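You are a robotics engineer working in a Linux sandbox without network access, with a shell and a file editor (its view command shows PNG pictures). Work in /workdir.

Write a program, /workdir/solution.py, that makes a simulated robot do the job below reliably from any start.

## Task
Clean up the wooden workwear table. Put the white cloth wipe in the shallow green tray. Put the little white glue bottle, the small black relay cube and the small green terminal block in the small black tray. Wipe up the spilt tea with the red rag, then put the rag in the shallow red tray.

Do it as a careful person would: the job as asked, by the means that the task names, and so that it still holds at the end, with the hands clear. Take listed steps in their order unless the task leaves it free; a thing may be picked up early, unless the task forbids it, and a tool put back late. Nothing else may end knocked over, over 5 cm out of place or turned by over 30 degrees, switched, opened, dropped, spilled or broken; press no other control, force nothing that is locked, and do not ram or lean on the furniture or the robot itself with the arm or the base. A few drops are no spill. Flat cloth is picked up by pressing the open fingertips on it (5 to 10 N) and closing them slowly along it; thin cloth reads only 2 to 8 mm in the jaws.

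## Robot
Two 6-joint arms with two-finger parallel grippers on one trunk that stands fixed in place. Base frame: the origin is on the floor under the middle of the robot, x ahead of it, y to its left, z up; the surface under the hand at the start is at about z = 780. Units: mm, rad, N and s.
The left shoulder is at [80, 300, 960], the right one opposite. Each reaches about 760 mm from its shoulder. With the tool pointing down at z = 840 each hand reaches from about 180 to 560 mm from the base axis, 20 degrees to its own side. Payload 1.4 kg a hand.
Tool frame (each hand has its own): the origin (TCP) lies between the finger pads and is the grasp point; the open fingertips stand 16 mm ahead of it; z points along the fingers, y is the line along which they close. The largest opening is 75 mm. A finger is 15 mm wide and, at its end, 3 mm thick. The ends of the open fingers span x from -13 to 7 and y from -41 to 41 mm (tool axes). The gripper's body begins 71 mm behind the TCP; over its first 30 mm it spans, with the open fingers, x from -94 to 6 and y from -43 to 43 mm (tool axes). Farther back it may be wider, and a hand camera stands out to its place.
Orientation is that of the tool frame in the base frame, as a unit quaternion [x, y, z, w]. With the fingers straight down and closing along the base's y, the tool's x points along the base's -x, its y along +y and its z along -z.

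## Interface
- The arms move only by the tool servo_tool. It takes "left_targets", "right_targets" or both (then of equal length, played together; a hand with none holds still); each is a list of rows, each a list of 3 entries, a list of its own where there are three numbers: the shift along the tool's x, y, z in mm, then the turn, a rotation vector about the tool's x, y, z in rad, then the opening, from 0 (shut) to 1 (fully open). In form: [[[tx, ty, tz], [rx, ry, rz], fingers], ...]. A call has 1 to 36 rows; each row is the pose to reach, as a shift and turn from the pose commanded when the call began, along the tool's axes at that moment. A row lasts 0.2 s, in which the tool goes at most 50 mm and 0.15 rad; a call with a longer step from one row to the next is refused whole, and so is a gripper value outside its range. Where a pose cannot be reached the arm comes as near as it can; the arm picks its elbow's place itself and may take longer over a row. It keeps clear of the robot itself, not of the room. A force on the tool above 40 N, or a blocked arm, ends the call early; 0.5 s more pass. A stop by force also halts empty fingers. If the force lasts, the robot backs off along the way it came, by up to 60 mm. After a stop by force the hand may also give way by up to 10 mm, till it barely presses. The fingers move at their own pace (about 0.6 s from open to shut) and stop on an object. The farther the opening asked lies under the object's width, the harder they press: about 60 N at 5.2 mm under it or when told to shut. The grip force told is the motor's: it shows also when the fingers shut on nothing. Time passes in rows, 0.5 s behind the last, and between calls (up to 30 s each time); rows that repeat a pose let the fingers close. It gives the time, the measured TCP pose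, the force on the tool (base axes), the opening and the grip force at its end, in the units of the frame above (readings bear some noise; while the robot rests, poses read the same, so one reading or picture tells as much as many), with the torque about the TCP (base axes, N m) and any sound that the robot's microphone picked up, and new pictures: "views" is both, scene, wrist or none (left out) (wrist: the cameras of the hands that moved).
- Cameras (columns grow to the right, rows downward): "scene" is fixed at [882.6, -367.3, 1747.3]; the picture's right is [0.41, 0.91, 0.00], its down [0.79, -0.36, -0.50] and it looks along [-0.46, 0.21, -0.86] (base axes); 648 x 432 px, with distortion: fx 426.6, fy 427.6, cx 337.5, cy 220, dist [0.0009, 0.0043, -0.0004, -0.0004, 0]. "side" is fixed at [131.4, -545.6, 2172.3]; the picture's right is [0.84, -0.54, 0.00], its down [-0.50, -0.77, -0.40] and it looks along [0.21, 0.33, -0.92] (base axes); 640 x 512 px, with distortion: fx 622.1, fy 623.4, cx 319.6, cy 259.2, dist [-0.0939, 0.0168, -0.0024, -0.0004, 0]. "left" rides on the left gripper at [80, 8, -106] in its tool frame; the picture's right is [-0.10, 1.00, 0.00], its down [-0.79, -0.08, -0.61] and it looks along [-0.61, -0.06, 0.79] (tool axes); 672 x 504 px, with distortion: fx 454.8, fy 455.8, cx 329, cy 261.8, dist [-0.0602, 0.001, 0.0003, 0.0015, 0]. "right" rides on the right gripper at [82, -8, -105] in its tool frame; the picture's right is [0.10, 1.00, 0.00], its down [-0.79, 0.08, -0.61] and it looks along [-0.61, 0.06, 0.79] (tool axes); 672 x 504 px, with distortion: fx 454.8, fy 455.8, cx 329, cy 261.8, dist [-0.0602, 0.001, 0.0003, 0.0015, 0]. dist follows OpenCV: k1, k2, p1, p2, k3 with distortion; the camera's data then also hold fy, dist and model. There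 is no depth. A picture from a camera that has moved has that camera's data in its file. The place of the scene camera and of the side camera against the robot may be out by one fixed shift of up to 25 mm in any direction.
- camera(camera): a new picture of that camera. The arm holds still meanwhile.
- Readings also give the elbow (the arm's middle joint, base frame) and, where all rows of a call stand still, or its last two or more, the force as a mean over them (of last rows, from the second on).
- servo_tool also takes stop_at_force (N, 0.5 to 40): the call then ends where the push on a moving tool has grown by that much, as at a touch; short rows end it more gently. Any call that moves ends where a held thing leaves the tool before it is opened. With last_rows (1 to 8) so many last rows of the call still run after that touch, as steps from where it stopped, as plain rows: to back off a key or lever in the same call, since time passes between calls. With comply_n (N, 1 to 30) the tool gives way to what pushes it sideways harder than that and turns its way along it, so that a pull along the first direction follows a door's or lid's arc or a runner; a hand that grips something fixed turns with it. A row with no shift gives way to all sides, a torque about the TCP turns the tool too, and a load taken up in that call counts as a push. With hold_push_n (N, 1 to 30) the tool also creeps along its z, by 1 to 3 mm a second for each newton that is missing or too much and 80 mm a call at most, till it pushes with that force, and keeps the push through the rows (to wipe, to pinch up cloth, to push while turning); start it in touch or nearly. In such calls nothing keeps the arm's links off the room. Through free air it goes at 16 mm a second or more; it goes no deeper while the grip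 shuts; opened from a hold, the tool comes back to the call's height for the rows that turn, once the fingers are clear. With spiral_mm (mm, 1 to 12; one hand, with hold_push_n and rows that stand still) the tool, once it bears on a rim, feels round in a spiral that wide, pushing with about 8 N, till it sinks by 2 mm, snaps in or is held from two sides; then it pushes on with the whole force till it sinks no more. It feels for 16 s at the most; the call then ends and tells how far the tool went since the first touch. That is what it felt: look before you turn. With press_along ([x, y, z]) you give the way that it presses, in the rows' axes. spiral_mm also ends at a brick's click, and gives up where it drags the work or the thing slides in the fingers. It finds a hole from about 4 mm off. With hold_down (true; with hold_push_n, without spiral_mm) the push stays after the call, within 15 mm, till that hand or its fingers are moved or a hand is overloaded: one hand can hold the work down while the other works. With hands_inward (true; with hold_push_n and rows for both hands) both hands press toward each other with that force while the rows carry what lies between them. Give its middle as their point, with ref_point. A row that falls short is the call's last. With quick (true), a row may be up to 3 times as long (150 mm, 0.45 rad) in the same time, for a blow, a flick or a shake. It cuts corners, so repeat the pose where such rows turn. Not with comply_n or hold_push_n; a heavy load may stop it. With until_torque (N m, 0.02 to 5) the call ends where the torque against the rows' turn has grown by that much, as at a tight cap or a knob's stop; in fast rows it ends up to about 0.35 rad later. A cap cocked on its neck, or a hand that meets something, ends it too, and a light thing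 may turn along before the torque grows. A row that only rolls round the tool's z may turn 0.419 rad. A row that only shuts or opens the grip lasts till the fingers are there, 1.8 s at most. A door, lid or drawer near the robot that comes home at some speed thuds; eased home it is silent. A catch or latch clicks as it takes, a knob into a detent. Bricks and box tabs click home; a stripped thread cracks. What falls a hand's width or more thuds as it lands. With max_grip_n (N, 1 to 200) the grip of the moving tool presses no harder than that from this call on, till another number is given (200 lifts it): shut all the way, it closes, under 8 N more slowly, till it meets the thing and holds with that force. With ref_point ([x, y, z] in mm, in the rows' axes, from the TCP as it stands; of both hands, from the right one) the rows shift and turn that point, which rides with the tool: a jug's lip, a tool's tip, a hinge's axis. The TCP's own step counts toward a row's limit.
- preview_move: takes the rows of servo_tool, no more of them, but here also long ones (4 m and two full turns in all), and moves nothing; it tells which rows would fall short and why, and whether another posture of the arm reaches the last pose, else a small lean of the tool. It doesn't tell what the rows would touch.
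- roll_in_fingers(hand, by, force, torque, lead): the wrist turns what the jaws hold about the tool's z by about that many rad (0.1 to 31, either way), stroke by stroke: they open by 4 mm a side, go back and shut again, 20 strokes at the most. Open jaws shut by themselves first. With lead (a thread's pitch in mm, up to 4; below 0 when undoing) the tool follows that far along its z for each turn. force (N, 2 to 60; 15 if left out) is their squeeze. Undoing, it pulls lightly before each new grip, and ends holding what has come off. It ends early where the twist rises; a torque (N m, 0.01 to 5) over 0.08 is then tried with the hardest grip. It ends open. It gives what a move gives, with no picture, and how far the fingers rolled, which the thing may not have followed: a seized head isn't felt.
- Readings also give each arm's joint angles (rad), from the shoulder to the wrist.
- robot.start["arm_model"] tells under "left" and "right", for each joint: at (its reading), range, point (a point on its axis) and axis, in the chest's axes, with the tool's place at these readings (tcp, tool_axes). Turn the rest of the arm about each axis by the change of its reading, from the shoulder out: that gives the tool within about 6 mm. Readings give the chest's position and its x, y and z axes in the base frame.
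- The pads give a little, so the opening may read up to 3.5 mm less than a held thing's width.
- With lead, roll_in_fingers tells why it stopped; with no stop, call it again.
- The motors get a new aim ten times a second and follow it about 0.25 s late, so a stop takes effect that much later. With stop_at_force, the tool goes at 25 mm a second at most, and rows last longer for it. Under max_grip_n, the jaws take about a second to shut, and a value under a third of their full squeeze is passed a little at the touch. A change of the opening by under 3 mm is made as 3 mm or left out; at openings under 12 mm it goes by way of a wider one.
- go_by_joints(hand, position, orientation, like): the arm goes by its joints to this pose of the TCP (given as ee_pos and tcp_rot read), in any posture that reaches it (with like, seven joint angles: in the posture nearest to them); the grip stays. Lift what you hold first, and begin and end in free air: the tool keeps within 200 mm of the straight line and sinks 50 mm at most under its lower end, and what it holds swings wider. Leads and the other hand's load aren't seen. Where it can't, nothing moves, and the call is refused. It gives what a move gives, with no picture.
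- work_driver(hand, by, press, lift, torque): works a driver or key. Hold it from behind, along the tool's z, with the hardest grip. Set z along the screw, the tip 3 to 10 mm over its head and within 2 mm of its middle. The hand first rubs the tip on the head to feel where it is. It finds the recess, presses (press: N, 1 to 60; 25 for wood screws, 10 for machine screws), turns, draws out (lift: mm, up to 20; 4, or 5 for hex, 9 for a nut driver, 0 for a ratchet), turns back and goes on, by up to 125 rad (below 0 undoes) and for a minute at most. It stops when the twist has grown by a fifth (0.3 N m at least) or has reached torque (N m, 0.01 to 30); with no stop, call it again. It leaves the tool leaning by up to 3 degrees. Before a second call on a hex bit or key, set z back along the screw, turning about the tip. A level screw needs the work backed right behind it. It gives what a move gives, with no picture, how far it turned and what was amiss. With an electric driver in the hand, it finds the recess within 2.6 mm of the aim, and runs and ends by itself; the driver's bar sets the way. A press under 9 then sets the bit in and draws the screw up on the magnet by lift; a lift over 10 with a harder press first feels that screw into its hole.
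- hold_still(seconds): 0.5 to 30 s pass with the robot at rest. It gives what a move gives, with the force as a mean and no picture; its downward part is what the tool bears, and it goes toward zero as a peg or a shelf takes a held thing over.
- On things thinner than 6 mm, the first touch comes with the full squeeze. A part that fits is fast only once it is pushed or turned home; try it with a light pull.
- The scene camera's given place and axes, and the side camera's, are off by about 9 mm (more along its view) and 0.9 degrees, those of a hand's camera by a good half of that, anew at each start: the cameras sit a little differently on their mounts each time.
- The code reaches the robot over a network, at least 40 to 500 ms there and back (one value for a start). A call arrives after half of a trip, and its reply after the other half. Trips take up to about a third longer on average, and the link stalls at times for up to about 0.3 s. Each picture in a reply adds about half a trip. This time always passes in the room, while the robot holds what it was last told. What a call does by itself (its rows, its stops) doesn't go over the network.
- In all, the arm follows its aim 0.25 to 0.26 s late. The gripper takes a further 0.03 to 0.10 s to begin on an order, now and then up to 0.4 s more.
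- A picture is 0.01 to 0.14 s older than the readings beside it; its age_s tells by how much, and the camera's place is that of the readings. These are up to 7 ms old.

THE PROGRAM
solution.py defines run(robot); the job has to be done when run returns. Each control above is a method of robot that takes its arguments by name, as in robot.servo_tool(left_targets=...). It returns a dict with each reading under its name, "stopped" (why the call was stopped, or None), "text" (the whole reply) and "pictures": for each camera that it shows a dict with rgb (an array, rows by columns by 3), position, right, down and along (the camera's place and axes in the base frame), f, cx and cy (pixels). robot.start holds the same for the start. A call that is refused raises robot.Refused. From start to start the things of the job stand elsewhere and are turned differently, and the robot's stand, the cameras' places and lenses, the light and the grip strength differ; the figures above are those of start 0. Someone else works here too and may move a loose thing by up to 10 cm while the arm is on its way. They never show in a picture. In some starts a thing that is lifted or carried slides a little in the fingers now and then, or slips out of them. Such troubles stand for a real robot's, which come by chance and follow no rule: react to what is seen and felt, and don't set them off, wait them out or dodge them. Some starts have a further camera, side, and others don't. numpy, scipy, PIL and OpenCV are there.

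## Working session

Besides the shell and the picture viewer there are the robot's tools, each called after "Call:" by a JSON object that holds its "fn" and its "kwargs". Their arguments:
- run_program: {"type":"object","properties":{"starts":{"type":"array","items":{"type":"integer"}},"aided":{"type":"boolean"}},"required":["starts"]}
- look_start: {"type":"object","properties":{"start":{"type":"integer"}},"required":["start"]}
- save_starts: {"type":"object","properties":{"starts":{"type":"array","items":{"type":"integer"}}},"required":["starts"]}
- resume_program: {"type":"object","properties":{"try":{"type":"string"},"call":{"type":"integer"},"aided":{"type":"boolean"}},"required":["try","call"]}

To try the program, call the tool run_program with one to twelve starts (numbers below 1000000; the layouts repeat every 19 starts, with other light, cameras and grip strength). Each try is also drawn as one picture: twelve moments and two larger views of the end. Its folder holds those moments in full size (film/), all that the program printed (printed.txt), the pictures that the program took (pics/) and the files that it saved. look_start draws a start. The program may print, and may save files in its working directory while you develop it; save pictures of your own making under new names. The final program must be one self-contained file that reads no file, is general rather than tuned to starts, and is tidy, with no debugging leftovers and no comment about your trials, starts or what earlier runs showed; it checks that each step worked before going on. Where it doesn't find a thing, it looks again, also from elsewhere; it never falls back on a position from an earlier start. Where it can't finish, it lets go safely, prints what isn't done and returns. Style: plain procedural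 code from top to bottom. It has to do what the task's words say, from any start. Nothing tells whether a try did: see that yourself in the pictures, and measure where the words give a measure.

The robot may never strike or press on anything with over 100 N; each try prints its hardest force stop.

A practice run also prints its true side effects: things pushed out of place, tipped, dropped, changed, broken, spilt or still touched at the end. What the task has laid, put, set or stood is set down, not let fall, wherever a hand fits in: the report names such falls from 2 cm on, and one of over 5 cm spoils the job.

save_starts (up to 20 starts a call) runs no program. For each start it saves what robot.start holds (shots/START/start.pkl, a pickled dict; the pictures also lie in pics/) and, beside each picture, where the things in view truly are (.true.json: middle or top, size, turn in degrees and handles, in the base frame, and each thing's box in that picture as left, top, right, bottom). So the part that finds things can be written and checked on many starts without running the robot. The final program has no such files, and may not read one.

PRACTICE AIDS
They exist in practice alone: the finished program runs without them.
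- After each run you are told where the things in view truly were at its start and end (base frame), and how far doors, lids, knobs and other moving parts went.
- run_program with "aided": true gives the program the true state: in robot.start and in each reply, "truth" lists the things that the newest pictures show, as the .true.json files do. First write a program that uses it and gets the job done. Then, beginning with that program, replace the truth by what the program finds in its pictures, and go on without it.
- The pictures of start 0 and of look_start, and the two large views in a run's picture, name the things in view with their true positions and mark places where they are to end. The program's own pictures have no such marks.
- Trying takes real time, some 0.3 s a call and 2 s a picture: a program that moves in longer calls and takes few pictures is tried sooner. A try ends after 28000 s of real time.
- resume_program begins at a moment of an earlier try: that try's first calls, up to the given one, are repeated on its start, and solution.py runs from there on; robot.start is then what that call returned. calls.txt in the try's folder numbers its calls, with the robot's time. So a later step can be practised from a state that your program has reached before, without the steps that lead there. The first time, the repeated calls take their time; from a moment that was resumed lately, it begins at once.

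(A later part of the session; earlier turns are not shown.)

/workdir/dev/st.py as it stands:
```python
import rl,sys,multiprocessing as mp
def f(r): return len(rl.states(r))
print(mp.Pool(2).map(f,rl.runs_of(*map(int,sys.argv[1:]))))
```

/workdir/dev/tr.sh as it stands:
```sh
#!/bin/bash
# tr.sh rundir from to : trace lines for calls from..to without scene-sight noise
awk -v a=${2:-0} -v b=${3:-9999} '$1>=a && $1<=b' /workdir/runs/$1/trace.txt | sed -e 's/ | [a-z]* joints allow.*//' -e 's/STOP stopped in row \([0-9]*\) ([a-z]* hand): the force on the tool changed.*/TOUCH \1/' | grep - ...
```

Call:
{"fn": "run_program", "kwargs": {"starts": [9,10,12,14,16,18,4,3], "aided": true}}

```text
start 9: the program ran to its end; ended at 307 s after 168 calls; force stops 0; side effects: none; picture: runs/010_start9/film.png
truly, at the start (base frame, mm): white wipe middle [400.0, -282.0, 781.0], its own corners [[501.0, -331.0, 781.0], [499.0, -331.0, 783.0], [301.0, -326.0, 782.0], [301.0, -329.0, 781.0]], 52% lying open; green pass tray top [434.0, -131.0, 783.0], turned -20.0 degrees; glue bottle middle [363.0, -492.0, 827.0], turned 47.0 degrees; black parts tray middle [647.0, -187.0, 800.0], turned -65.0 degrees; relay middle [315.0, -392.0, 793.0], turned -161.0 degrees; four-way terminal block middle [557.0, -478.0, 789.0], turned -66.0 degrees; shop rag middle [448.0, 291.0, 781.0], its own corners [[587.0, 184.0, 782.0], [558.0, 421.0, 784.0], [318.0, 395.0, 782.0], [346.0, 157.0, 781.0]], 100% lying open; red reject tray middle [390.0, 50.0, 791.0], turned -180.0 degrees; green pass tray middle [434.0, -131.0, 791.0], turned -20.0 degrees
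truly, at the end (base frame, mm): white wipe middle [437.0, -134.0, 791.0], its own corners [[387.0, -120.0, 785.0], [383.0, -129.0, 785.0], [409.0, -94.0, 785.0], [404.0, -107.0, 785.0]], 20% lying open; green pass tray top [434.0, -131.0, 783.0], turned -20.0 degrees; glue bottle middle [694.0, -202.0, 831.0], turned 115.0 degrees; black parts tray middle [651.0, -185.0, 800.0], turned -66.0 degrees; relay middle [660.0, -217.0, 797.0], turned -151.0 degrees; four-way terminal block middle [643.0, -172.0, 793.0], turned 32.0 degrees; shop rag middle [374.0, 46.0, 800.0], its own corners [[428.0, 55.0, 785.0], [445.0, 111.0, 785.0], [322.0, 105.0, 789.0], [345.0, 50.0, 786.0]], 26% lying open; red reject tray middle [390.0, 50.0, 791.0], turned 180.0 degrees; green pass tray middle [434.0, -131.0, 791.0], turned -20.0 degrees
All done.
calls 168 t 307 cpu 21

start 10: the program ran to its end; ended at 278 s after 168 calls; force stops 0; side effects: none; picture: runs/010_start10/film.png
truly, at the start (base frame, mm): white wipe middle [400.0, -232.0, 781.0], its own corners [[501.0, -281.0, 781.0], [499.0, -281.0, 783.0], [301.0, -276.0, 782.0], [301.0, -279.0, 781.0]], 52% lying open; green pass tray top [442.0, -67.0, 783.0], turned -2.0 degrees; glue bottle middle [328.0, -321.0, 827.0], turned -27.0 degrees; black parts tray middle [649.0, -160.0, 800.0], turned -41.0 degrees; relay middle [390.0, -404.0, 793.0], turned 101.0 degrees; four-way terminal block middle [612.0, -450.0, 789.0], turned -109.0 degrees; shop rag middle [448.0, 341.0, 781.0], its own corners [[587.0, 234.0, 782.0], [558.0, 471.0, 784.0], [318.0, 445.0, 782.0], [346.0, 207.0, 781.0]], 100% lying open; red reject tray middle [367.0, 108.0, 791.0], turned 167.0 degrees; green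 pass tray middle [442.0, -67.0, 791.0], turned -2.0 degrees
truly, at the end (base frame, mm): white wipe middle [467.0, -66.0, 798.0], its own corners [[517.0, -120.0, 794.0], [395.0, -78.0, 785.0], [398.0, -52.0, 785.0], [524.0, -39.0, 791.0]], 27% lying open; green pass tray top [442.0, -67.0, 783.0], turned -2.0 degrees; glue bottle middle [705.0, -159.0, 831.0], turned 65.0 degrees; black parts tray middle [664.0, -156.0, 800.0], turned -41.0 degrees; relay middle [658.0, -119.0, 797.0], turned -124.0 degrees; four-way terminal block middle [659.0, -163.0, 793.0], turned -41.0 degrees; shop rag middle [374.0, 101.0, 801.0], its own corners [[439.0, 107.0, 786.0], [409.0, 130.0, 785.0], [291.0, 135.0, 787.0], [348.0, 76.0, 796.0]], 21% lying open; red reject tray middle [367.0, 108.0, 791.0], turned 167.0 degrees
All done.
calls 168 t 278 cpu 20

start 12: the program ran to its end; ended at 311 s after 166 calls; force stops 0; side effects: none; picture: runs/010_start12/film.png
truly, at the start (base frame, mm): white wipe middle [450.0, -282.0, 781.0], its own corners [[551.0, -331.0, 781.0], [549.0, -331.0, 783.0], [351.0, -326.0, 782.0], [351.0, -329.0, 781.0]], 52% lying open; green pass tray top [465.0, -128.0, 783.0], turned -178.0 degrees; glue bottle middle [357.0, -508.0, 827.0], turned -7.0 degrees; black parts tray middle [662.0, -107.0, 800.0], turned 9.0 degrees; relay middle [546.0, -391.0, 793.0], turned -149.0 degrees; four-way terminal block middle [604.0, -391.0, 789.0], turned -9.0 degrees; shop rag middle [498.0, 291.0, 781.0], its own corners [[637.0, 184.0, 782.0], [608.0, 421.0, 784.0], [368.0, 395.0, 782.0], [396.0, 157.0, 781.0]], 100% lying open; red reject tray middle [431.0, 48.0, 791.0], turned -171.0 degrees; green pass tray middle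 [465.0, -128.0, 791.0], turned -178.0 degrees
truly, at the end (base frame, mm): white wipe middle [497.0, -130.0, 800.0], its own corners [[541.0, -155.0, 786.0], [426.0, -110.0, 787.0], [435.0, -111.0, 785.0], [531.0, -92.0, 785.0]], 27% lying open; green pass tray top [465.0, -128.0, 783.0], turned -178.0 degrees; glue bottle middle [711.0, -95.0, 831.0], turned 70.0 degrees; black parts tray middle [669.0, -105.0, 800.0], turned 10.0 degrees; relay middle [638.0, -87.0, 797.0], turned -167.0 degrees; four-way terminal block middle [663.0, -116.0, 793.0], turned 33.0 degrees; shop rag middle [430.0, 61.0, 799.0], its own corners [[428.0, 23.0, 785.0], [484.0, 105.0, 792.0], [385.0, 75.0, 785.0], [412.0, 38.0, 785.0]], 22% lying open; red reject tray middle [431.0, 48.0, 791.0], turned -171.0 degrees; green pass tray middle [465.0, -128.0, 791.0], turned -178.0 degrees
All done.
calls 166 t 311 cpu 17

start 14: the program ran to its end; ended at 281 s after 170 calls; force stops 0; side effects: none; picture: runs/010_start14/film.png
truly, at the start (base frame, mm): white wipe middle [400.0, -282.0, 781.0], its own corners [[501.0, -331.0, 781.0], [499.0, -331.0, 783.0], [301.0, -326.0, 782.0], [301.0, -329.0, 781.0]], 52% lying open; green pass tray top [409.0, -127.0, 783.0], turned 165.0 degrees; glue bottle middle [503.0, -448.0, 827.0], turned 66.0 degrees; black parts tray middle [622.0, -143.0, 800.0], turned -66.0 degrees; relay middle [383.0, -436.0, 793.0], turned 114.0 degrees; four-way terminal block middle [559.0, -299.0, 789.0], turned -82.0 degrees; shop rag middle [448.0, 291.0, 781.0], its own corners [[587.0, 184.0, 782.0], [558.0, 421.0, 784.0], [318.0, 395.0, 782.0], [346.0, 157.0, 781.0]], 100% lying open; red reject tray middle [364.0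, 61.0, 791.0], turned 179.0 degrees; green pass tray middle [409.0, -127.0, 791.0], turned 165.0 degrees
truly, at the end (base frame, mm): white wipe middle [409.0, -114.0, 794.0], its own corners [[363.0, -121.0, 785.0], [359.0, -130.0, 785.0], [378.0, -107.0, 785.0], [377.0, -119.0, 785.0]], 19% lying open; green pass tray top [409.0, -127.0, 783.0], turned 165.0 degrees; glue bottle middle [634.0, -101.0, 831.0], turned 100.0 degrees; black parts tray middle [623.0, -143.0, 800.0], turned -66.0 degrees; relay middle [595.0, -108.0, 797.0], turned -157.0 degrees; four-way terminal block middle [626.0, -160.0, 793.0], turned 17.0 degrees; shop rag middle [362.0, 59.0, 800.0], its own corners [[381.0, 25.0, 786.0], [418.0, 103.0, 787.0], [340.0, 93.0, 785.0], [337.0, 39.0, 785.0]], 23% lying open; red reject tray middle [364.0, 61.0, 791.0], turned 179.0 degrees; green pass tray middle [409.0, -127.0, 791.0], turned 165.0 degrees
All done.
calls 170 t 280 cpu 20

start 16: the program ran to its end; ended at 291 s after 170 calls; force stops 0; side effects: none; picture: runs/010_start16/film.png
truly, at the start (base frame, mm): white wipe middle [400.0, -282.0, 781.0], its own corners [[501.0, -331.0, 781.0], [499.0, -331.0, 783.0], [301.0, -326.0, 782.0], [301.0, -329.0, 781.0]], 52% lying open; green pass tray top [409.0, -127.0, 783.0], turned -93.0 degrees; glue bottle middle [327.0, -511.0, 827.0], turned 121.0 degrees; black parts tray middle [620.0, -119.0, 800.0], turned 77.0 degrees; relay middle [559.0, -455.0, 793.0], turned -72.0 degrees; four-way terminal block middle [437.0, -377.0, 789.0], turned -109.0 degrees; shop rag middle [448.0, 292.0, 781.0], its own corners [[587.0, 185.0, 782.0], [557.0, 422.0, 784.0], [318.0, 395.0, 782.0], [346.0,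 158.0, 781.0]], 100% lying open; red reject tray middle [390.0, 50.0, 791.0], turned -180.0 degrees; green pass tray middle [409.0, -127.0, 791.0], turned -93.0 degrees
truly, at the end (base frame, mm): white wipe middle [406.0, -127.0, 791.0], its own corners [[423.0, -177.0, 785.0], [432.0, -176.0, 785.0], [397.0, -171.0, 785.0], [412.0, -170.0, 785.0]], 18% lying open; green pass tray top [409.0, -127.0, 783.0], turned -93.0 degrees; glue bottle middle [652.0, -86.0, 831.0], turned -170.0 degrees; black parts tray middle [625.0, -117.0, 800.0], turned 77.0 degrees; relay middle [634.0, -153.0, 797.0], turned 75.0 degrees; four-way terminal block middle [609.0, -121.0, 793.0], turned 169.0 degrees; shop rag middle [387.0, 43.0, 800.0], its own corners [[442.0, 48.0, 785.0], [411.0, 39.0, 785.0], [361.0, 8.0, 785.0], [359.0, 21.0, 786.0]], 22% lying open; red reject tray middle [390.0, 50.0, 791.0], turned -180.0 degrees; green pass tray middle [409.0, -127.0, 791.0], turned -93.0 degrees
All done.
calls 170 t 291 cpu 22

start 18: the program ran to its end; ended at 414 s after 237 calls; force stops 0; side effects: none; picture: runs/010_start18/film.png
truly, at the start (base frame, mm): white wipe middle [400.0, -332.0, 781.0], its own corners [[501.0, -381.0, 781.0], [499.0, -381.0, 783.0], [301.0, -376.0, 782.0], [301.0, -379.0, 781.0]], 52% lying open; green pass tray top [390.0, -170.0, 783.0], turned 180.0 degrees; glue bottle middle [332.0, -585.0, 827.0], turned 175.0 degrees; black parts tray middle [588.0, -162.0, 800.0], turned 156.0 degrees; relay middle [527.0, -375.0, 793.0], turned -113.0 degrees; four-way terminal block middle [546.0, -470.0, 789.0], turned 83.0 degrees; shop rag middle [448.0, 241.0, 781.0], its own corners [[587.0, 134.0, 782.0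], [558.0, 371.0, 784.0], [318.0, 345.0, 782.0], [346.0, 107.0, 781.0]], 100% lying open; red reject tray middle [390.0, 0.0, 791.0], turned -180.0 degrees; green pass tray middle [390.0, -170.0, 791.0], turned 180.0 degrees
truly, at the end (base frame, mm): white wipe middle [367.0, -164.0, 798.0], its own corners [[315.0, -142.0, 785.0], [439.0, -162.0, 785.0], [427.0, -186.0, 785.0], [344.0, -203.0, 786.0]], 32% lying open; green pass tray top [390.0, -170.0, 783.0], turned 180.0 degrees; glue bottle middle [628.0, -159.0, 831.0], turned -139.0 degrees; black parts tray middle [588.0, -162.0, 800.0], turned 156.0 degrees; relay middle [524.0, -372.0, 793.0], turned -114.0 degrees; four-way terminal block middle [567.0, -150.0, 793.0], turned 153.0 degrees; shop rag middle [379.0, 3.0, 801.0], its own corners [[363.0, -17.0, 786.0], [416.0, 63.0, 810.0], [352.0, 17.0, 788.0], [348.0, -2.0, 789.0]], 20% lying open; red reject tray middle [390.0, 0.0, 791.0], turned -180.0 degrees; green pass tray middle [390.0, -170.0, 791.0], turned 180.0 degrees
relay: the black tray is not where it was seen
relay: the black tray is not where it was seen
relay: the black tray is not where it was seen
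relay: the black tray is not where it was seen
relay: the black tray is not where it was seen
relay: the black tray is not where it was seen
relay: the black tray is not where it was seen
relay: the black tray is not where it was seen
Not done: relay
calls 237 t 414 cpu 36

start 4: the program ran to its end; ended at 317 s after 179 calls; force stops 0; side effects: shop rag was laid on the spill, not wiped over it; picture: runs/010_start4/film.png
truly, at the start (base frame, mm): white wipe middle [450.0, -282.0, 781.0], its own corners [[551.0, -331.0, 781.0], [549.0, -331.0, 783.0], [351.0, -326.0, 782.0], [351.0, -329.0, 781.0]], 52% lying open; green pass tray top [440.0, -120.0, 783.0], turned 180.0 degrees; glue bottle middle [437.0, -510.0, 827.0], turned -66.0 degrees; black parts tray middle [666.0, -231.0, 800.0], turned -25.0 degrees; relay middle [540.0, -425.0, 793.0], turned -105.0 degrees; four-way terminal block middle [606.0, -427.0, 789.0], turned -46.0 degrees; shop rag middle [498.0, 291.0, 781.0], its own corners [[637.0, 184.0, 782.0], [608.0, 421.0, 784.0], [368.0, 395.0, 782.0], [396.0, 157.0, 781.0]], 100% lying open; red reject tray middle [410.0, 37.0, 791.0], turned -171.0 degrees; green pass tray middle [440.0, -120.0, 791.0], turned 180.0 degrees
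truly, at the end (base frame, mm): white wipe middle [445.0, -117.0, 795.0], its own corners [[397.0, -133.0, 785.0], [394.0, -134.0, 785.0], [431.0, -69.0, 786.0], [429.0, -73.0, 785.0]], 20% lying open; green pass tray top [440.0, -120.0, 783.0], turned 180.0 degrees; glue bottle middle [735.0, -231.0, 831.0], turned -47.0 degrees; black parts tray middle [681.0, -228.0, 800.0], turned -25.0 degrees; relay middle [653.0, -218.0, 797.0], turned 165.0 degrees; four-way terminal block middle [689.0, -243.0, 793.0], turned 7.0 degrees; shop rag middle [406.0, 43.0, 801.0], its own corners [[451.0, 74.0, 789.0], [482.0, 20.0, 793.0], [390.0, 6.0, 786.0], [372.0, 62.0, 788.0]], 21% lying open; red reject tray middle [410.0, 37.0, 791.0], turned -171.0 degrees; green pass tray middle [440.0, -120.0, 791.0], turned 180.0 degrees
terminal block: it meets something above the tray's floor
terminal block: it meets something above the tray's floor
tea: there is no room to mop
tea: there is no room to mop
tea: there is no room to mop
tea: there is no room to mop
tea: there is no room to mop
tea: there is no room to mop
tea: there is no room to mop
tea: there is no room to mop
Not done: tea
calls 179 t 317 cpu 20

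start 3: the program ran to its end; ended at 283 s after 168 calls; force stops 0; side effects: none; picture: runs/010_start3/film.png
truly, at the start (base frame, mm): white wipe middle [400.0, -282.0, 781.0], its own corners [[501.0, -331.0, 781.0], [499.0, -331.0, 783.0], [301.0, -326.0, 782.0], [301.0, -329.0, 781.0]], 52% lying open; green pass tray top [399.0, -113.0, 783.0], turned 1.0 degrees; glue bottle middle [386.0, -363.0, 827.0], turned -112.0 degrees; black parts tray middle [611.0, -179.0, 800.0], turned 33.0 degrees; relay middle [323.0, -394.0, 793.0], turned 84.0 degrees; four-way terminal block middle [598.0, -384.0, 789.0], turned 15.0 degrees; shop rag middle [448.0, 291.0, 781.0], its own corners [[587.0, 184.0, 782.0], [558.0, 421.0, 784.0], [318.0, 395.0, 782.0], [346.0, 157.0, 781.0]], 100% lying open; red reject tray middle [390.0, 50.0, 791.0], turned -180.0 degrees; green pass tray middle [399.0, -113.0, 791.0], turned 1.0 degrees
truly, at the end (base frame, mm): white wipe middle [408.0, -105.0, 800.0], its own corners [[373.0, -114.0, 785.0], [362.0, -116.0, 785.0], [378.0, -96.0, 785.0], [381.0, -110.0, 785.0]], 23% lying open; green pass tray top [399.0, -113.0, 783.0], turned 1.0 degrees; glue bottle middle [653.0, -166.0, 831.0], turned -90.0 degrees; black parts tray middle [612.0, -179.0, 800.0], turned 33.0 degrees; relay middle [578.0, -192.0, 797.0], turned -138.0 degrees; four-way terminal block middle [606.0, -166.0, 793.0], turned 42.0 degrees; shop rag middle [398.0, 63.0, 801.0], its own corners [[392.0, 23.0, 785.0], [443.0, 117.0, 804.0], [400.0, 93.0, 786.0], [362.0, 41.0, 785.0]], 23% lying open; red reject tray middle [390.0, 50.0, 791.0], turned -180.0 degrees; green pass tray middle [399.0, -113.0, 791.0], turned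 1.0 degrees
All done.
calls 168 t 283 cpu 22
```

```bash
cd /workdir/dev; (python3 st.py 10 >/dev/null 2>&1 &); grep -n "tea" ../runs/010_start4/trace.txt | cut -c1-170 | head -20; n=$(grep "wipe_up_tea" ../runs/010_start4/trace.txt | head -1 | awk '{print $1}'); ./tr.sh 010_start4 $n $((n+22)) 160 | grep -v "survey\|settle\|note\|!!" | head -50
```

```text
15:  0    0.0 survey  (black tray, green tray, red tray, glue bottle, relay, terminal block, wipe, rag, tea) {..} 
29:  0    0.0   sight_flat  <view scene> tea -> <seen <tea [627.7  95.  780. ] yaw 135 [72.1 67.9  5. ]> score 1.00>
30:  0    0.0   note  <tea [627.7  95.  780. ] yaw 135 [72.1 67.9  5. ]> 
31:  0    0.0   -> {'terminal block', 'relay', 'glue bottle', 'tea', 'green tray', 'rag', 'black tray', 'wipe', 'red tr
38:  2    8.3 survey  (black tray, green tray, red tray, glue bottle, relay, terminal block, wipe, rag, tea) 
50:  3    8.3   sight_flat  <view scene> tea -> <seen <tea [627.7  95.5 780. ] yaw 123 [75.8 61.6  5. ]> score 1.00>
51:  3    8.3   note  <tea [627.7  95.5 780. ] yaw 123 [75.8 61.6  5. ]> 
52:  3    8.3   -> {'terminal block', 'relay', 'glue bottle', 'tea', 'green tray', 'rag', 'black tray', 'wipe', 'red tr
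540:152  258.6 wipe_up_tea  
583:166  286.1 wipe_up_tea  
589:166  286.1 wipe_up_tea  
595:166  286.1 wipe_up_tea  
601:166  286.1 wipe_up_tea  
607:166  286.1 wipe_up_tea  
613:166  286.1 wipe_up_tea  
619:166  286.1 wipe_up_tea  
152 258.6 . r n15 d[ 264.4 -163.9 -224.6] o75 => [ 256.3 -430.4 1001.3] R[-35.7 1.5 0.2] F[ 2.8 -1.7 1.4] g75.0/0.0 
152 258.6 wipe_up_tea 
153 258.6 sight_rigid <view scene> black tray -> <seen <black tray [ 685. -224. 780.] yaw -25 (0, 0)> score 1.00>
153 258.6 sight_rigid <view scene> green tray -> <seen <green tray [ 443.2 -116.4 780. ] yaw 179 (0, 0)> score 0.79>
153 258.6 sight_rigid <view scene> red tray -> <seen <red tray [415.5 43.9 780. ] yaw 8 (0, 0)> score 0.56>
153 258.6 find left rag 
153 258.6 park left 
154 258.6 sight_rigid <view scene> red tray -> <seen <red tray [415.6 44.3 780. ] yaw 8 (0, 0)> score 0.55>
154 258.6 sight_flat <view scene> rag -> <seen <rag [502. 292.6 780. ] yaw 5 [249.9 247.9 5. ]> score 0.82>
154 258.6 -> <rag [502. 292.6 780. ] yaw 5 [249.9 247.9 5. ]>
154 258.6 take_cloth left <rag [502. 292.6 780. ] yaw 5 [249.9 247.9 5. ]> 
154 258.6 plan_pinch left <rag [502. 292.6 780. ] yaw 5 [249.9 247.9 5. ]> -> ([502. 292.6 797. ], R[35.4 -0. 0. ])
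154 258.6 travel left [502. 292.6 897. ] R[35.4 -0. 0. ] 
155 262.7 . l n12 d[-124.3 -261.4 101.2] o60 => [503.8 292.7 906.4] R[35.2 -0.6 0.3] F[-3.4 0.8 -0.1] g60.0/0.0 
156 264.4 . l n5 d[ 0.9 0.6 57.4] o60 => [501.2 293.4 846.7] R[35.9 -5.9 4. ] F[-6.6 -0.2 0.6] g60.0/0.1 
156 264.4 -> 1.6
156 264.4 check_cloth left <rag [502. 292.6 780. ] yaw 5 [249.9 247.9 5. ]> 
157 264.4 touch_down left [502. 292.6 797. ] R[35.4 -0. 0. ] 
158 266.5 . l n5 d[-4. -3.7 37.3] o60 => [503.3 292.1 811.2] R[35.7 -4.9 3.3] F[-1.6 -0.4 1.7] g60.0/0.0 
159 267.7 . l n2 d[-0.6 -0.4 7. ] o60 => [504.4 291.4 804.4] R[35.7 -4.9 3.3] F[-0.6 0.7 1.3] g60.0/0.0 
160 268.8 . l n2 d[-0.6 -0.4 7. ] o60 => [503.6 291.2 799.1] R[35.7 -4.9 3.3] F[-1. 0.3 2.7] g60.0/0.1 
161 269.9 . l n2 d[-0.6 -0.4 7. ] o60 => [503.4 291.4 798.9] R[35.7 -4.8 3.4] F[0.6 1. 5.8] g60.0/0.1 
161 269.9 -> (-0.1, 10.9)
162 271.5 . l n4 d[0 0 0] o60 => [502.8 291.1 799. ] R[35.7 -4.8 3.4] F[3.8 1.2 8.3] g60.0/0.1 hold_push_n=7
163 279.8 . l n13 d[0 0 0] o0 => [501.8 291.4 798.7] R[35.7 -4.8 3.1] F[ 3.3 1. 10. ] g2.4/13.4 max_grip_n=200 hold_push_n=7
163 279.8 rise left 850.0 step=10
164 281.9 . l n7 d[ 4.4 2.9 -53. ] o0 => [497.1 290.5 814. ] R[35.7 -6.5 4.4] F[ 1.6 0.8 -2.5] g2.4/13.5 
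165 283.8 . l n5 d[ 0. 0.9 -38.3] o0 => [503.5 290.9 855.4] R[36. -4.2 2.8] F[12.4 1.8 0. ] g2.4/13.7 
165 283.8 rise left 1005.0 step=20
166 286.1 . l n8 d[ 11. 7.4 -151. ] o0 => [ 502.2 290.8 1004.4] R[36.5 8.9 -6.8] F[ 1. 0. -1.8] g2.4/12.7 
166 286.1 mop arr(952, 2) 
166 286.1 recover left 
166 286.1 rise left 920 step=15
166 286.1 wipe_up_tea 
166 286.1 mop arr(952, 2) 
166 286.1 recover left 
166 286.1 rise left 920 step=15
166 286.1 wipe_up_tea 
166 286.1 mop arr(952, 2) 
166 286.1 recover left 
166 286.1 rise left 920 step=15
166 286.1 wipe_up_tea 
166 286.1 mop arr(952, 2) 
166 286.1 recover left 
166 286.1 rise left 920 step=15
166 286.1 wipe_up_tea 
166 286.1 mop arr(952, 2) 
166 286.1 recover left 
166 286.1 rise left 920 step=15
166 286.1 wipe_up_tea 
```

```bash
cd /workdir/dev; n=$(grep "put_part *relay 0" ../runs/010_start18/trace.txt | head -1 | awk '{print $1}'); ./tr.sh 010_start18 $((n+10)) $((n+26)) 190 | grep -v "survey\|settle\|note\|!!" | head -50; grep "sight_again.*black" ../runs/010_start18/trace.txt | sed 's/  */ /g' | cut -c1-200
```

```text
 73 128.8 . r n2 d[0 0 0] o0 => [ 524.5 -378.7 795.8] R[61.3 19.2 4.7] F[-2.3 -0.1 1.7] g21.3/27.1 max_grip_n=30
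 73 128.8 rise right 848.5 step=12
 74 130.2 . r n4 d[-14.9 3.5 -42.6] o0 => [ 518.2 -376.9 825. ] R[60.8 18.6 6.7] F[-1.3 -0.3 -2.5] g21.3/27.0 
 75 131.2 . r n2 d[ -6.5 -4.6 -15.4] o0 => [ 525.2 -377.9 842. ] R[61.6 19.2 4.6] F[11.3 -3.2 -1.2] g21.3/27.4 
 75 131.2 set_part 
 76 131.2 sight_rigid <view scene> black tray -> <seen <black tray [ 580.8 -146.6 780. ] yaw 156 (0, 0)> score 1.01>
 76 131.2 travel right [ 536.8 -138.2 871.3] R[-28.5 20. 0. ] 
 77 136.5 . r n17 d[-211.4 99.6 58.6] o0 => [ 540. -139.9 876.8] R[-31.3 17.7 -2.1] F[-0.1 -1.5 0.1] g21.3/26.9 
 78 137.4 . r n1 d[10.5 0.5 20.8] o0 => [ 538.5 -138.4 856.3] R[-31.8 17. -2.9] F[8.1 1.8 2.3] g21.3/27.0 
 78 137.4 -> 2.2
 79 137.4 sight_rigid <view scene> black tray -> <seen <black tray [ 580.9 -144.8 780. ] yaw 156 (0, 0)> score 0.78>
 79 137.4 check_place <black tray [ 580.9 -145.3 780. ] yaw 156 (0, 0)> <point=[ 536.8 -138.2 805.3]> 
 80 137.4 sight_again <view right> <black tray [ 580.9 -145.3 780. ] yaw 156 (0, 0)> -> (<seen <black tray [ 593. -164.7 780. ] yaw 156 (0, 0)> score 0.80>, 0.6)
 80 137.4 recover right 
 80 137.4 rise right 920 step=15
 81 139.3 . r n4 d[-16.4 -2.7 -53.7] o0 => [ 536.9 -137.3 900.5] R[-32.9 19.6 0. ] F[10.3 4.5 1.1] g21.3/27.1 
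 81 139.3 put_part relay 1 
 81 139.3 find right black tray 
 81 139.3 park right 
 81 139.3 travel right [ 256.6 -437.7 1005. ] R[-35. -0. 0.] 
 82 143.4 . r n17 d[ 35.5 -404.4 -115.7] o0 => [ 258.9 -438.5 999.3] R[-38.9 -2.9 0.3] F[ 5.9 -2. 2.1] g21.3/27.4 
 83 143.4 sight_rigid <view scene> black tray -> <seen <black tray [ 580.9 -145.2 780. ] yaw 156 (0, 0)> score 0.99>
 83 143.4 -> <black tray [ 580.9 -145.2 780. ] yaw 156 (0, 0)>
 83 143.4 set_part 
 84 143.4 sight_rigid <view scene> black tray -> <seen <black tray [ 580.9 -145. 780. ] yaw 156 (0, 0)> score 1.02>
 84 143.4 travel right [ 536.8 -138. 871.3] R[-28.4 20. -0. ] 
 85 149.3 . r n17 d[-34.5 407.6 136.1] o0 => [ 534.1 -136.6 869.9] R[-31.2 16.6 -2.7] F[-13.4 -6.2 -2.4] g21.3/26.6 
 86 150.1 . r n1 d[ 1.7 0.9 16.3] o0 => [ 538.3 -136.4 857.2] R[-31.6 17.1 -2.6] F[ 0.6 -0.4 2.2] g21.3/27.3 
 86 150.1 -> 2.8
 87 150.1 sight_rigid <view scene> black tray -> <seen <black tray [ 580.9 -145.2 780. ] yaw 156 (0, 0)> score 0.75>
 87 150.1 check_place <black tray [ 580.9 -145.2 780. ] yaw 156 (0, 0)> <point=[ 536.8 -138. 805.3]> 
 88 150.1 sight_again <view right> <black tray [ 580.9 -145.2 780. ] yaw 156 (0, 0)> -> (<seen <black tray [ 593. -165. 780.] yaw 156 (0, 0)> score 0.81>, 0.6)
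 88 150.1 recover right 
 88 150.1 rise right 920 step=15
 89 152.2 . r n5 d[-16.3 -2.4 -52.8] o0 => [ 535.2 -138.4 894.9] R[-32.3 19. -1.5] F[-0.6 -1.4 -2.2] g21.3/27.5 
 52 92.4 sight_again <view right> <black tray [ 580.8 -145.4 780. ] yaw 156 (0, 0)> -> (<seen <black tray [ 587.9 -158.2 780. ] yaw 156 (0, 0)> score 0.17>, 0.7)
 80 137.4 sight_again <view right> <black tray [ 580.9 -145.3 780. ] yaw 156 (0, 0)> -> (<seen <black tray [ 593. -164.7 780. ] yaw 156 (0, 0)> score 0.80>, 0.6)
 88 150.1 sight_again <view right> <black tray [ 580.9 -145.2 780. ] yaw 156 (0, 0)> -> (<seen <black tray [ 593. -165. 780.] yaw 156 (0, 0)> score 0.81>, 0.6)
 97 163.6 sight_again <view right> <black tray [ 580.9 -145. 780. ] yaw 156 (0, 0)> -> (<seen <black tray [ 593. -164.6 780. ] yaw 156 (0, 0)> score 0.79>, 0.6)
105 176.1 sight_again <view right> <black tray [ 580.9 -145.1 780. ] yaw 156 (0, 0)> -> (<seen <black tray [ 593.2 -164.6 780. ] yaw 156 (0, 0)> score 0.78>, 0.7)
114 189.8 sight_again <view right> <black tray [ 580.9 -145.3 780. ] yaw 156 (0, 0)> -> (<seen <black tray [ 592.9 -164.5 780. ] yaw 156 (0, 0)> score 0.81>, 0.7)
122 202.3 sight_again <view right> <black tray [ 581. -144.9 780. ] yaw 156 (0, 0)> -> (<seen <black tray [ 593.1 -165. 780. ] yaw 156 (0, 0)> score 0.80>, 0.6)
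130 215.2 sight_again <view right> <black tray [ 580.8 -145.4 780. ] yaw 156 (0, 0)> -> (<seen <black tray [ 593. -164.9 780. ] yaw 156 (0, 0)> score 0.81>, 0.7)
139 228.9 sight_again <view right> <black tray [ 580.9 -145.3 780. ] yaw 156 (0, 0)> -> (<seen <black tray [ 593.3 -165.6 780. ] yaw 156 (0, 0)> score 0.80>, 0.6)
165 275.4 sight_again <view right> <black tray [ 580.9 -145.3 780. ] yaw 156 (0, 0)> -> (<seen <black tray [ 589.8 -162.7 780. ] yaw 157 (0, 0)> score 0.48>, 0.7)
```

View /workdir/runs/010_start4/film.png

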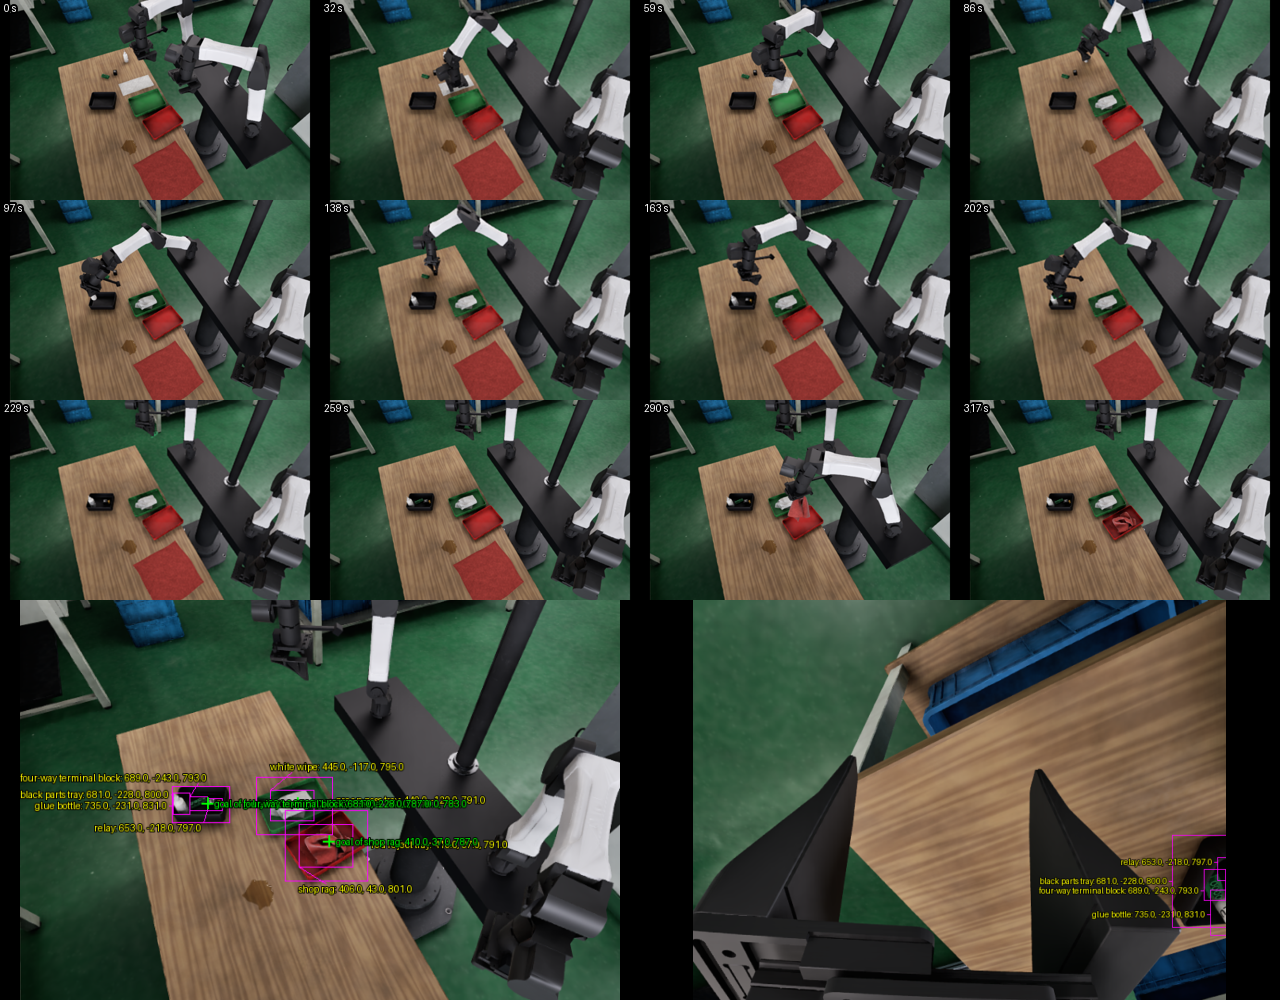

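```bash
cd /workdir/dev; ./tr.sh 010_start18 0 9 170 | grep -v "note\|travel\|wipe\|rag\|relay\|block\|tea " | head -44; python3 rl.py 010_start18 4 0.6 0
```

```text
 0 0.0 calibrate {..} 
 0 0.0 sight_rigid <view scene> black tray -> <seen <black tray [ 595.3 -144.9 780. ] yaw 157 (0, 0)> score 0.99>
 0 0.0 sight_rigid <view right> black tray -> <seen <black tray [ 594.6 -172.4 780. ] yaw 151 (0, 0)> score 0.56>
 0 0.0 sight_rigid <view side> black tray -> <seen <black tray [ 586.4 -137.7 780. ] yaw 155 (0, 0)> score 1.00>
 0 0.0 sight_rigid <view scene> green tray -> <seen <green tray [ 389.9 -165.8 780. ] yaw 181 (0, 0)> score 0.46>
 0 0.0 sight_rigid <view right> green tray -> <seen <green tray [ 398.2 -174.8 780. ] yaw -4 (0, 0)> score 0.41>
 0 0.0 sight_rigid <view side> green tray -> <seen <green tray [ 385.5 -143.7 780. ] yaw 0 (0, 0)> score 0.66>
 0 0.0 sight_rigid <view scene> red tray -> <seen <red tray [392.5 11.4 780. ] yaw 1 (0, 0)> score 0.64>
 0 0.0 sight_rigid <view side> red tray -> <seen <red tray [387.5 26.3 780. ] yaw -1 (0, 0)> score 0.77>
 0 0.0 sight_rigid <view scene> black tray -> <seen <black tray [ 591.9 -154. 780. ] yaw 156 (0, 0)> score 0.99>
 0 0.0 sight_rigid <view scene> green tray -> <seen <green tray [ 387. -171.9 780. ] yaw -0 (0, 0)> score 0.46>
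 0 0.0 sight_rigid <view scene> red tray -> <seen <red tray [390.9 4.6 780. ] yaw 0 (0, 0)> score 0.61>
 0 0.0 sight_rigid <view scene> glue bottle -> <seen <glue bottle [ 334. -586. 780.] yaw -9 (0, 0)> score 0.94>
 0 0.0 locate left red tray 
 0 0.0 look_at left [391. 4.8 780. ] 340 
 1 4.3 . l n9 d[ -11.4 -226.6 64. ] o75 => [313.4 75.6 970.2] R[-41.7 10.4 -0.2] F[0.2 0.3 0.6] g75.0/0.1 
 2 4.3 sight_rigid <view left> red tray -> <seen <red tray [379. 16. 780.] yaw -0 (0, 0)> score 0.37>
 2 4.3 -> <red tray [379. 16. 780.] yaw -0 (0, 0)>
 5 4.3 calibrate {..} 
 5 4.3 sight_rigid <view scene> black tray -> <seen <black tray [ 591.8 -154.5 780. ] yaw 156 (0, 0)> score 0.98>
 5 4.3 sight_rigid <view side> black tray -> <seen <black tray [ 591.5 -157.7 780. ] yaw 156 (0, 0)> score 1.00>
 5 4.3 sight_rigid <view left> black tray -> <seen <black tray [ 579.3 -158.7 780. ] yaw 153 (0, 0)> score 0.65>
 5 4.3 sight_rigid <view scene> green tray -> <seen <green tray [ 387.6 -168.5 780. ] yaw -0 (0, 0)> score 0.41>
 5 4.3 sight_rigid <view side> green tray -> <seen <green tray [ 389.5 -165.7 780. ] yaw 1 (0, 0)> score 0.62>
 5 4.3 sight_rigid <view scene> red tray -> <seen <red tray [390.8 4.5 780. ] yaw 0 (0, 0)> score 0.63>
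 5 4.3 sight_rigid <view side> red tray -> <seen <red tray [391.3 4.7 780. ] yaw -0 (0, 0)> score 0.78>
 5 4.3 sight_rigid <view left> red tray -> <seen <red tray [378.9 15.9 780. ] yaw -0 (0, 0)> score 0.37>
 5 4.3 park left 
 6 9.7 . l n16 d[272.1 232.1 -88.2] o75 => [ 258.4 436.7 1005.5] R[34.6 -2.9 -0.5] F[2.4 0. 0. ] g75.0/0.0 
 6 9.7 park right 
 7 12.1 . r n9 d[ 29.1 -126.8 26.2] o75 => [ 255.2 -435.5 1007.4] R[-38.3 -3.6 -0. ] F[-0.9 2.5 -2. ] g75.0/0.0 
 8 12.1 sight_rigid <view scene> black tray -> <seen <black tray [ 580.9 -145.2 780. ] yaw 156 (0, 0)> score 0.99>
 8 12.1 sight_rigid <view scene> green tray -> <seen <green tray [ 375.7 -162.1 780. ] yaw -0 (0, 0)> score 0.44>
 8 12.1 sight_rigid <view scene> red tray -> <seen <red tray [380.6 14.4 780. ] yaw -0 (0, 0)> score 0.66>
 8 12.1 sight_rigid <view scene> glue bottle -> <seen <glue bottle [ 321.7 -574.4 780. ] yaw -13 (0, 0)> score 0.94>
 8 12.1 locate right glue bottle 
 8 12.1 look_at right [ 321.7 -574.4 780. ] 330 
 9 14.6 . r n4 d[-59.9 -56.3 36.8] o75 => [ 263.8 -514.7 967.7] R[-50.6 0.5 0.3] F[-2.6 2.4 0.2] g75.0/0.0 
```

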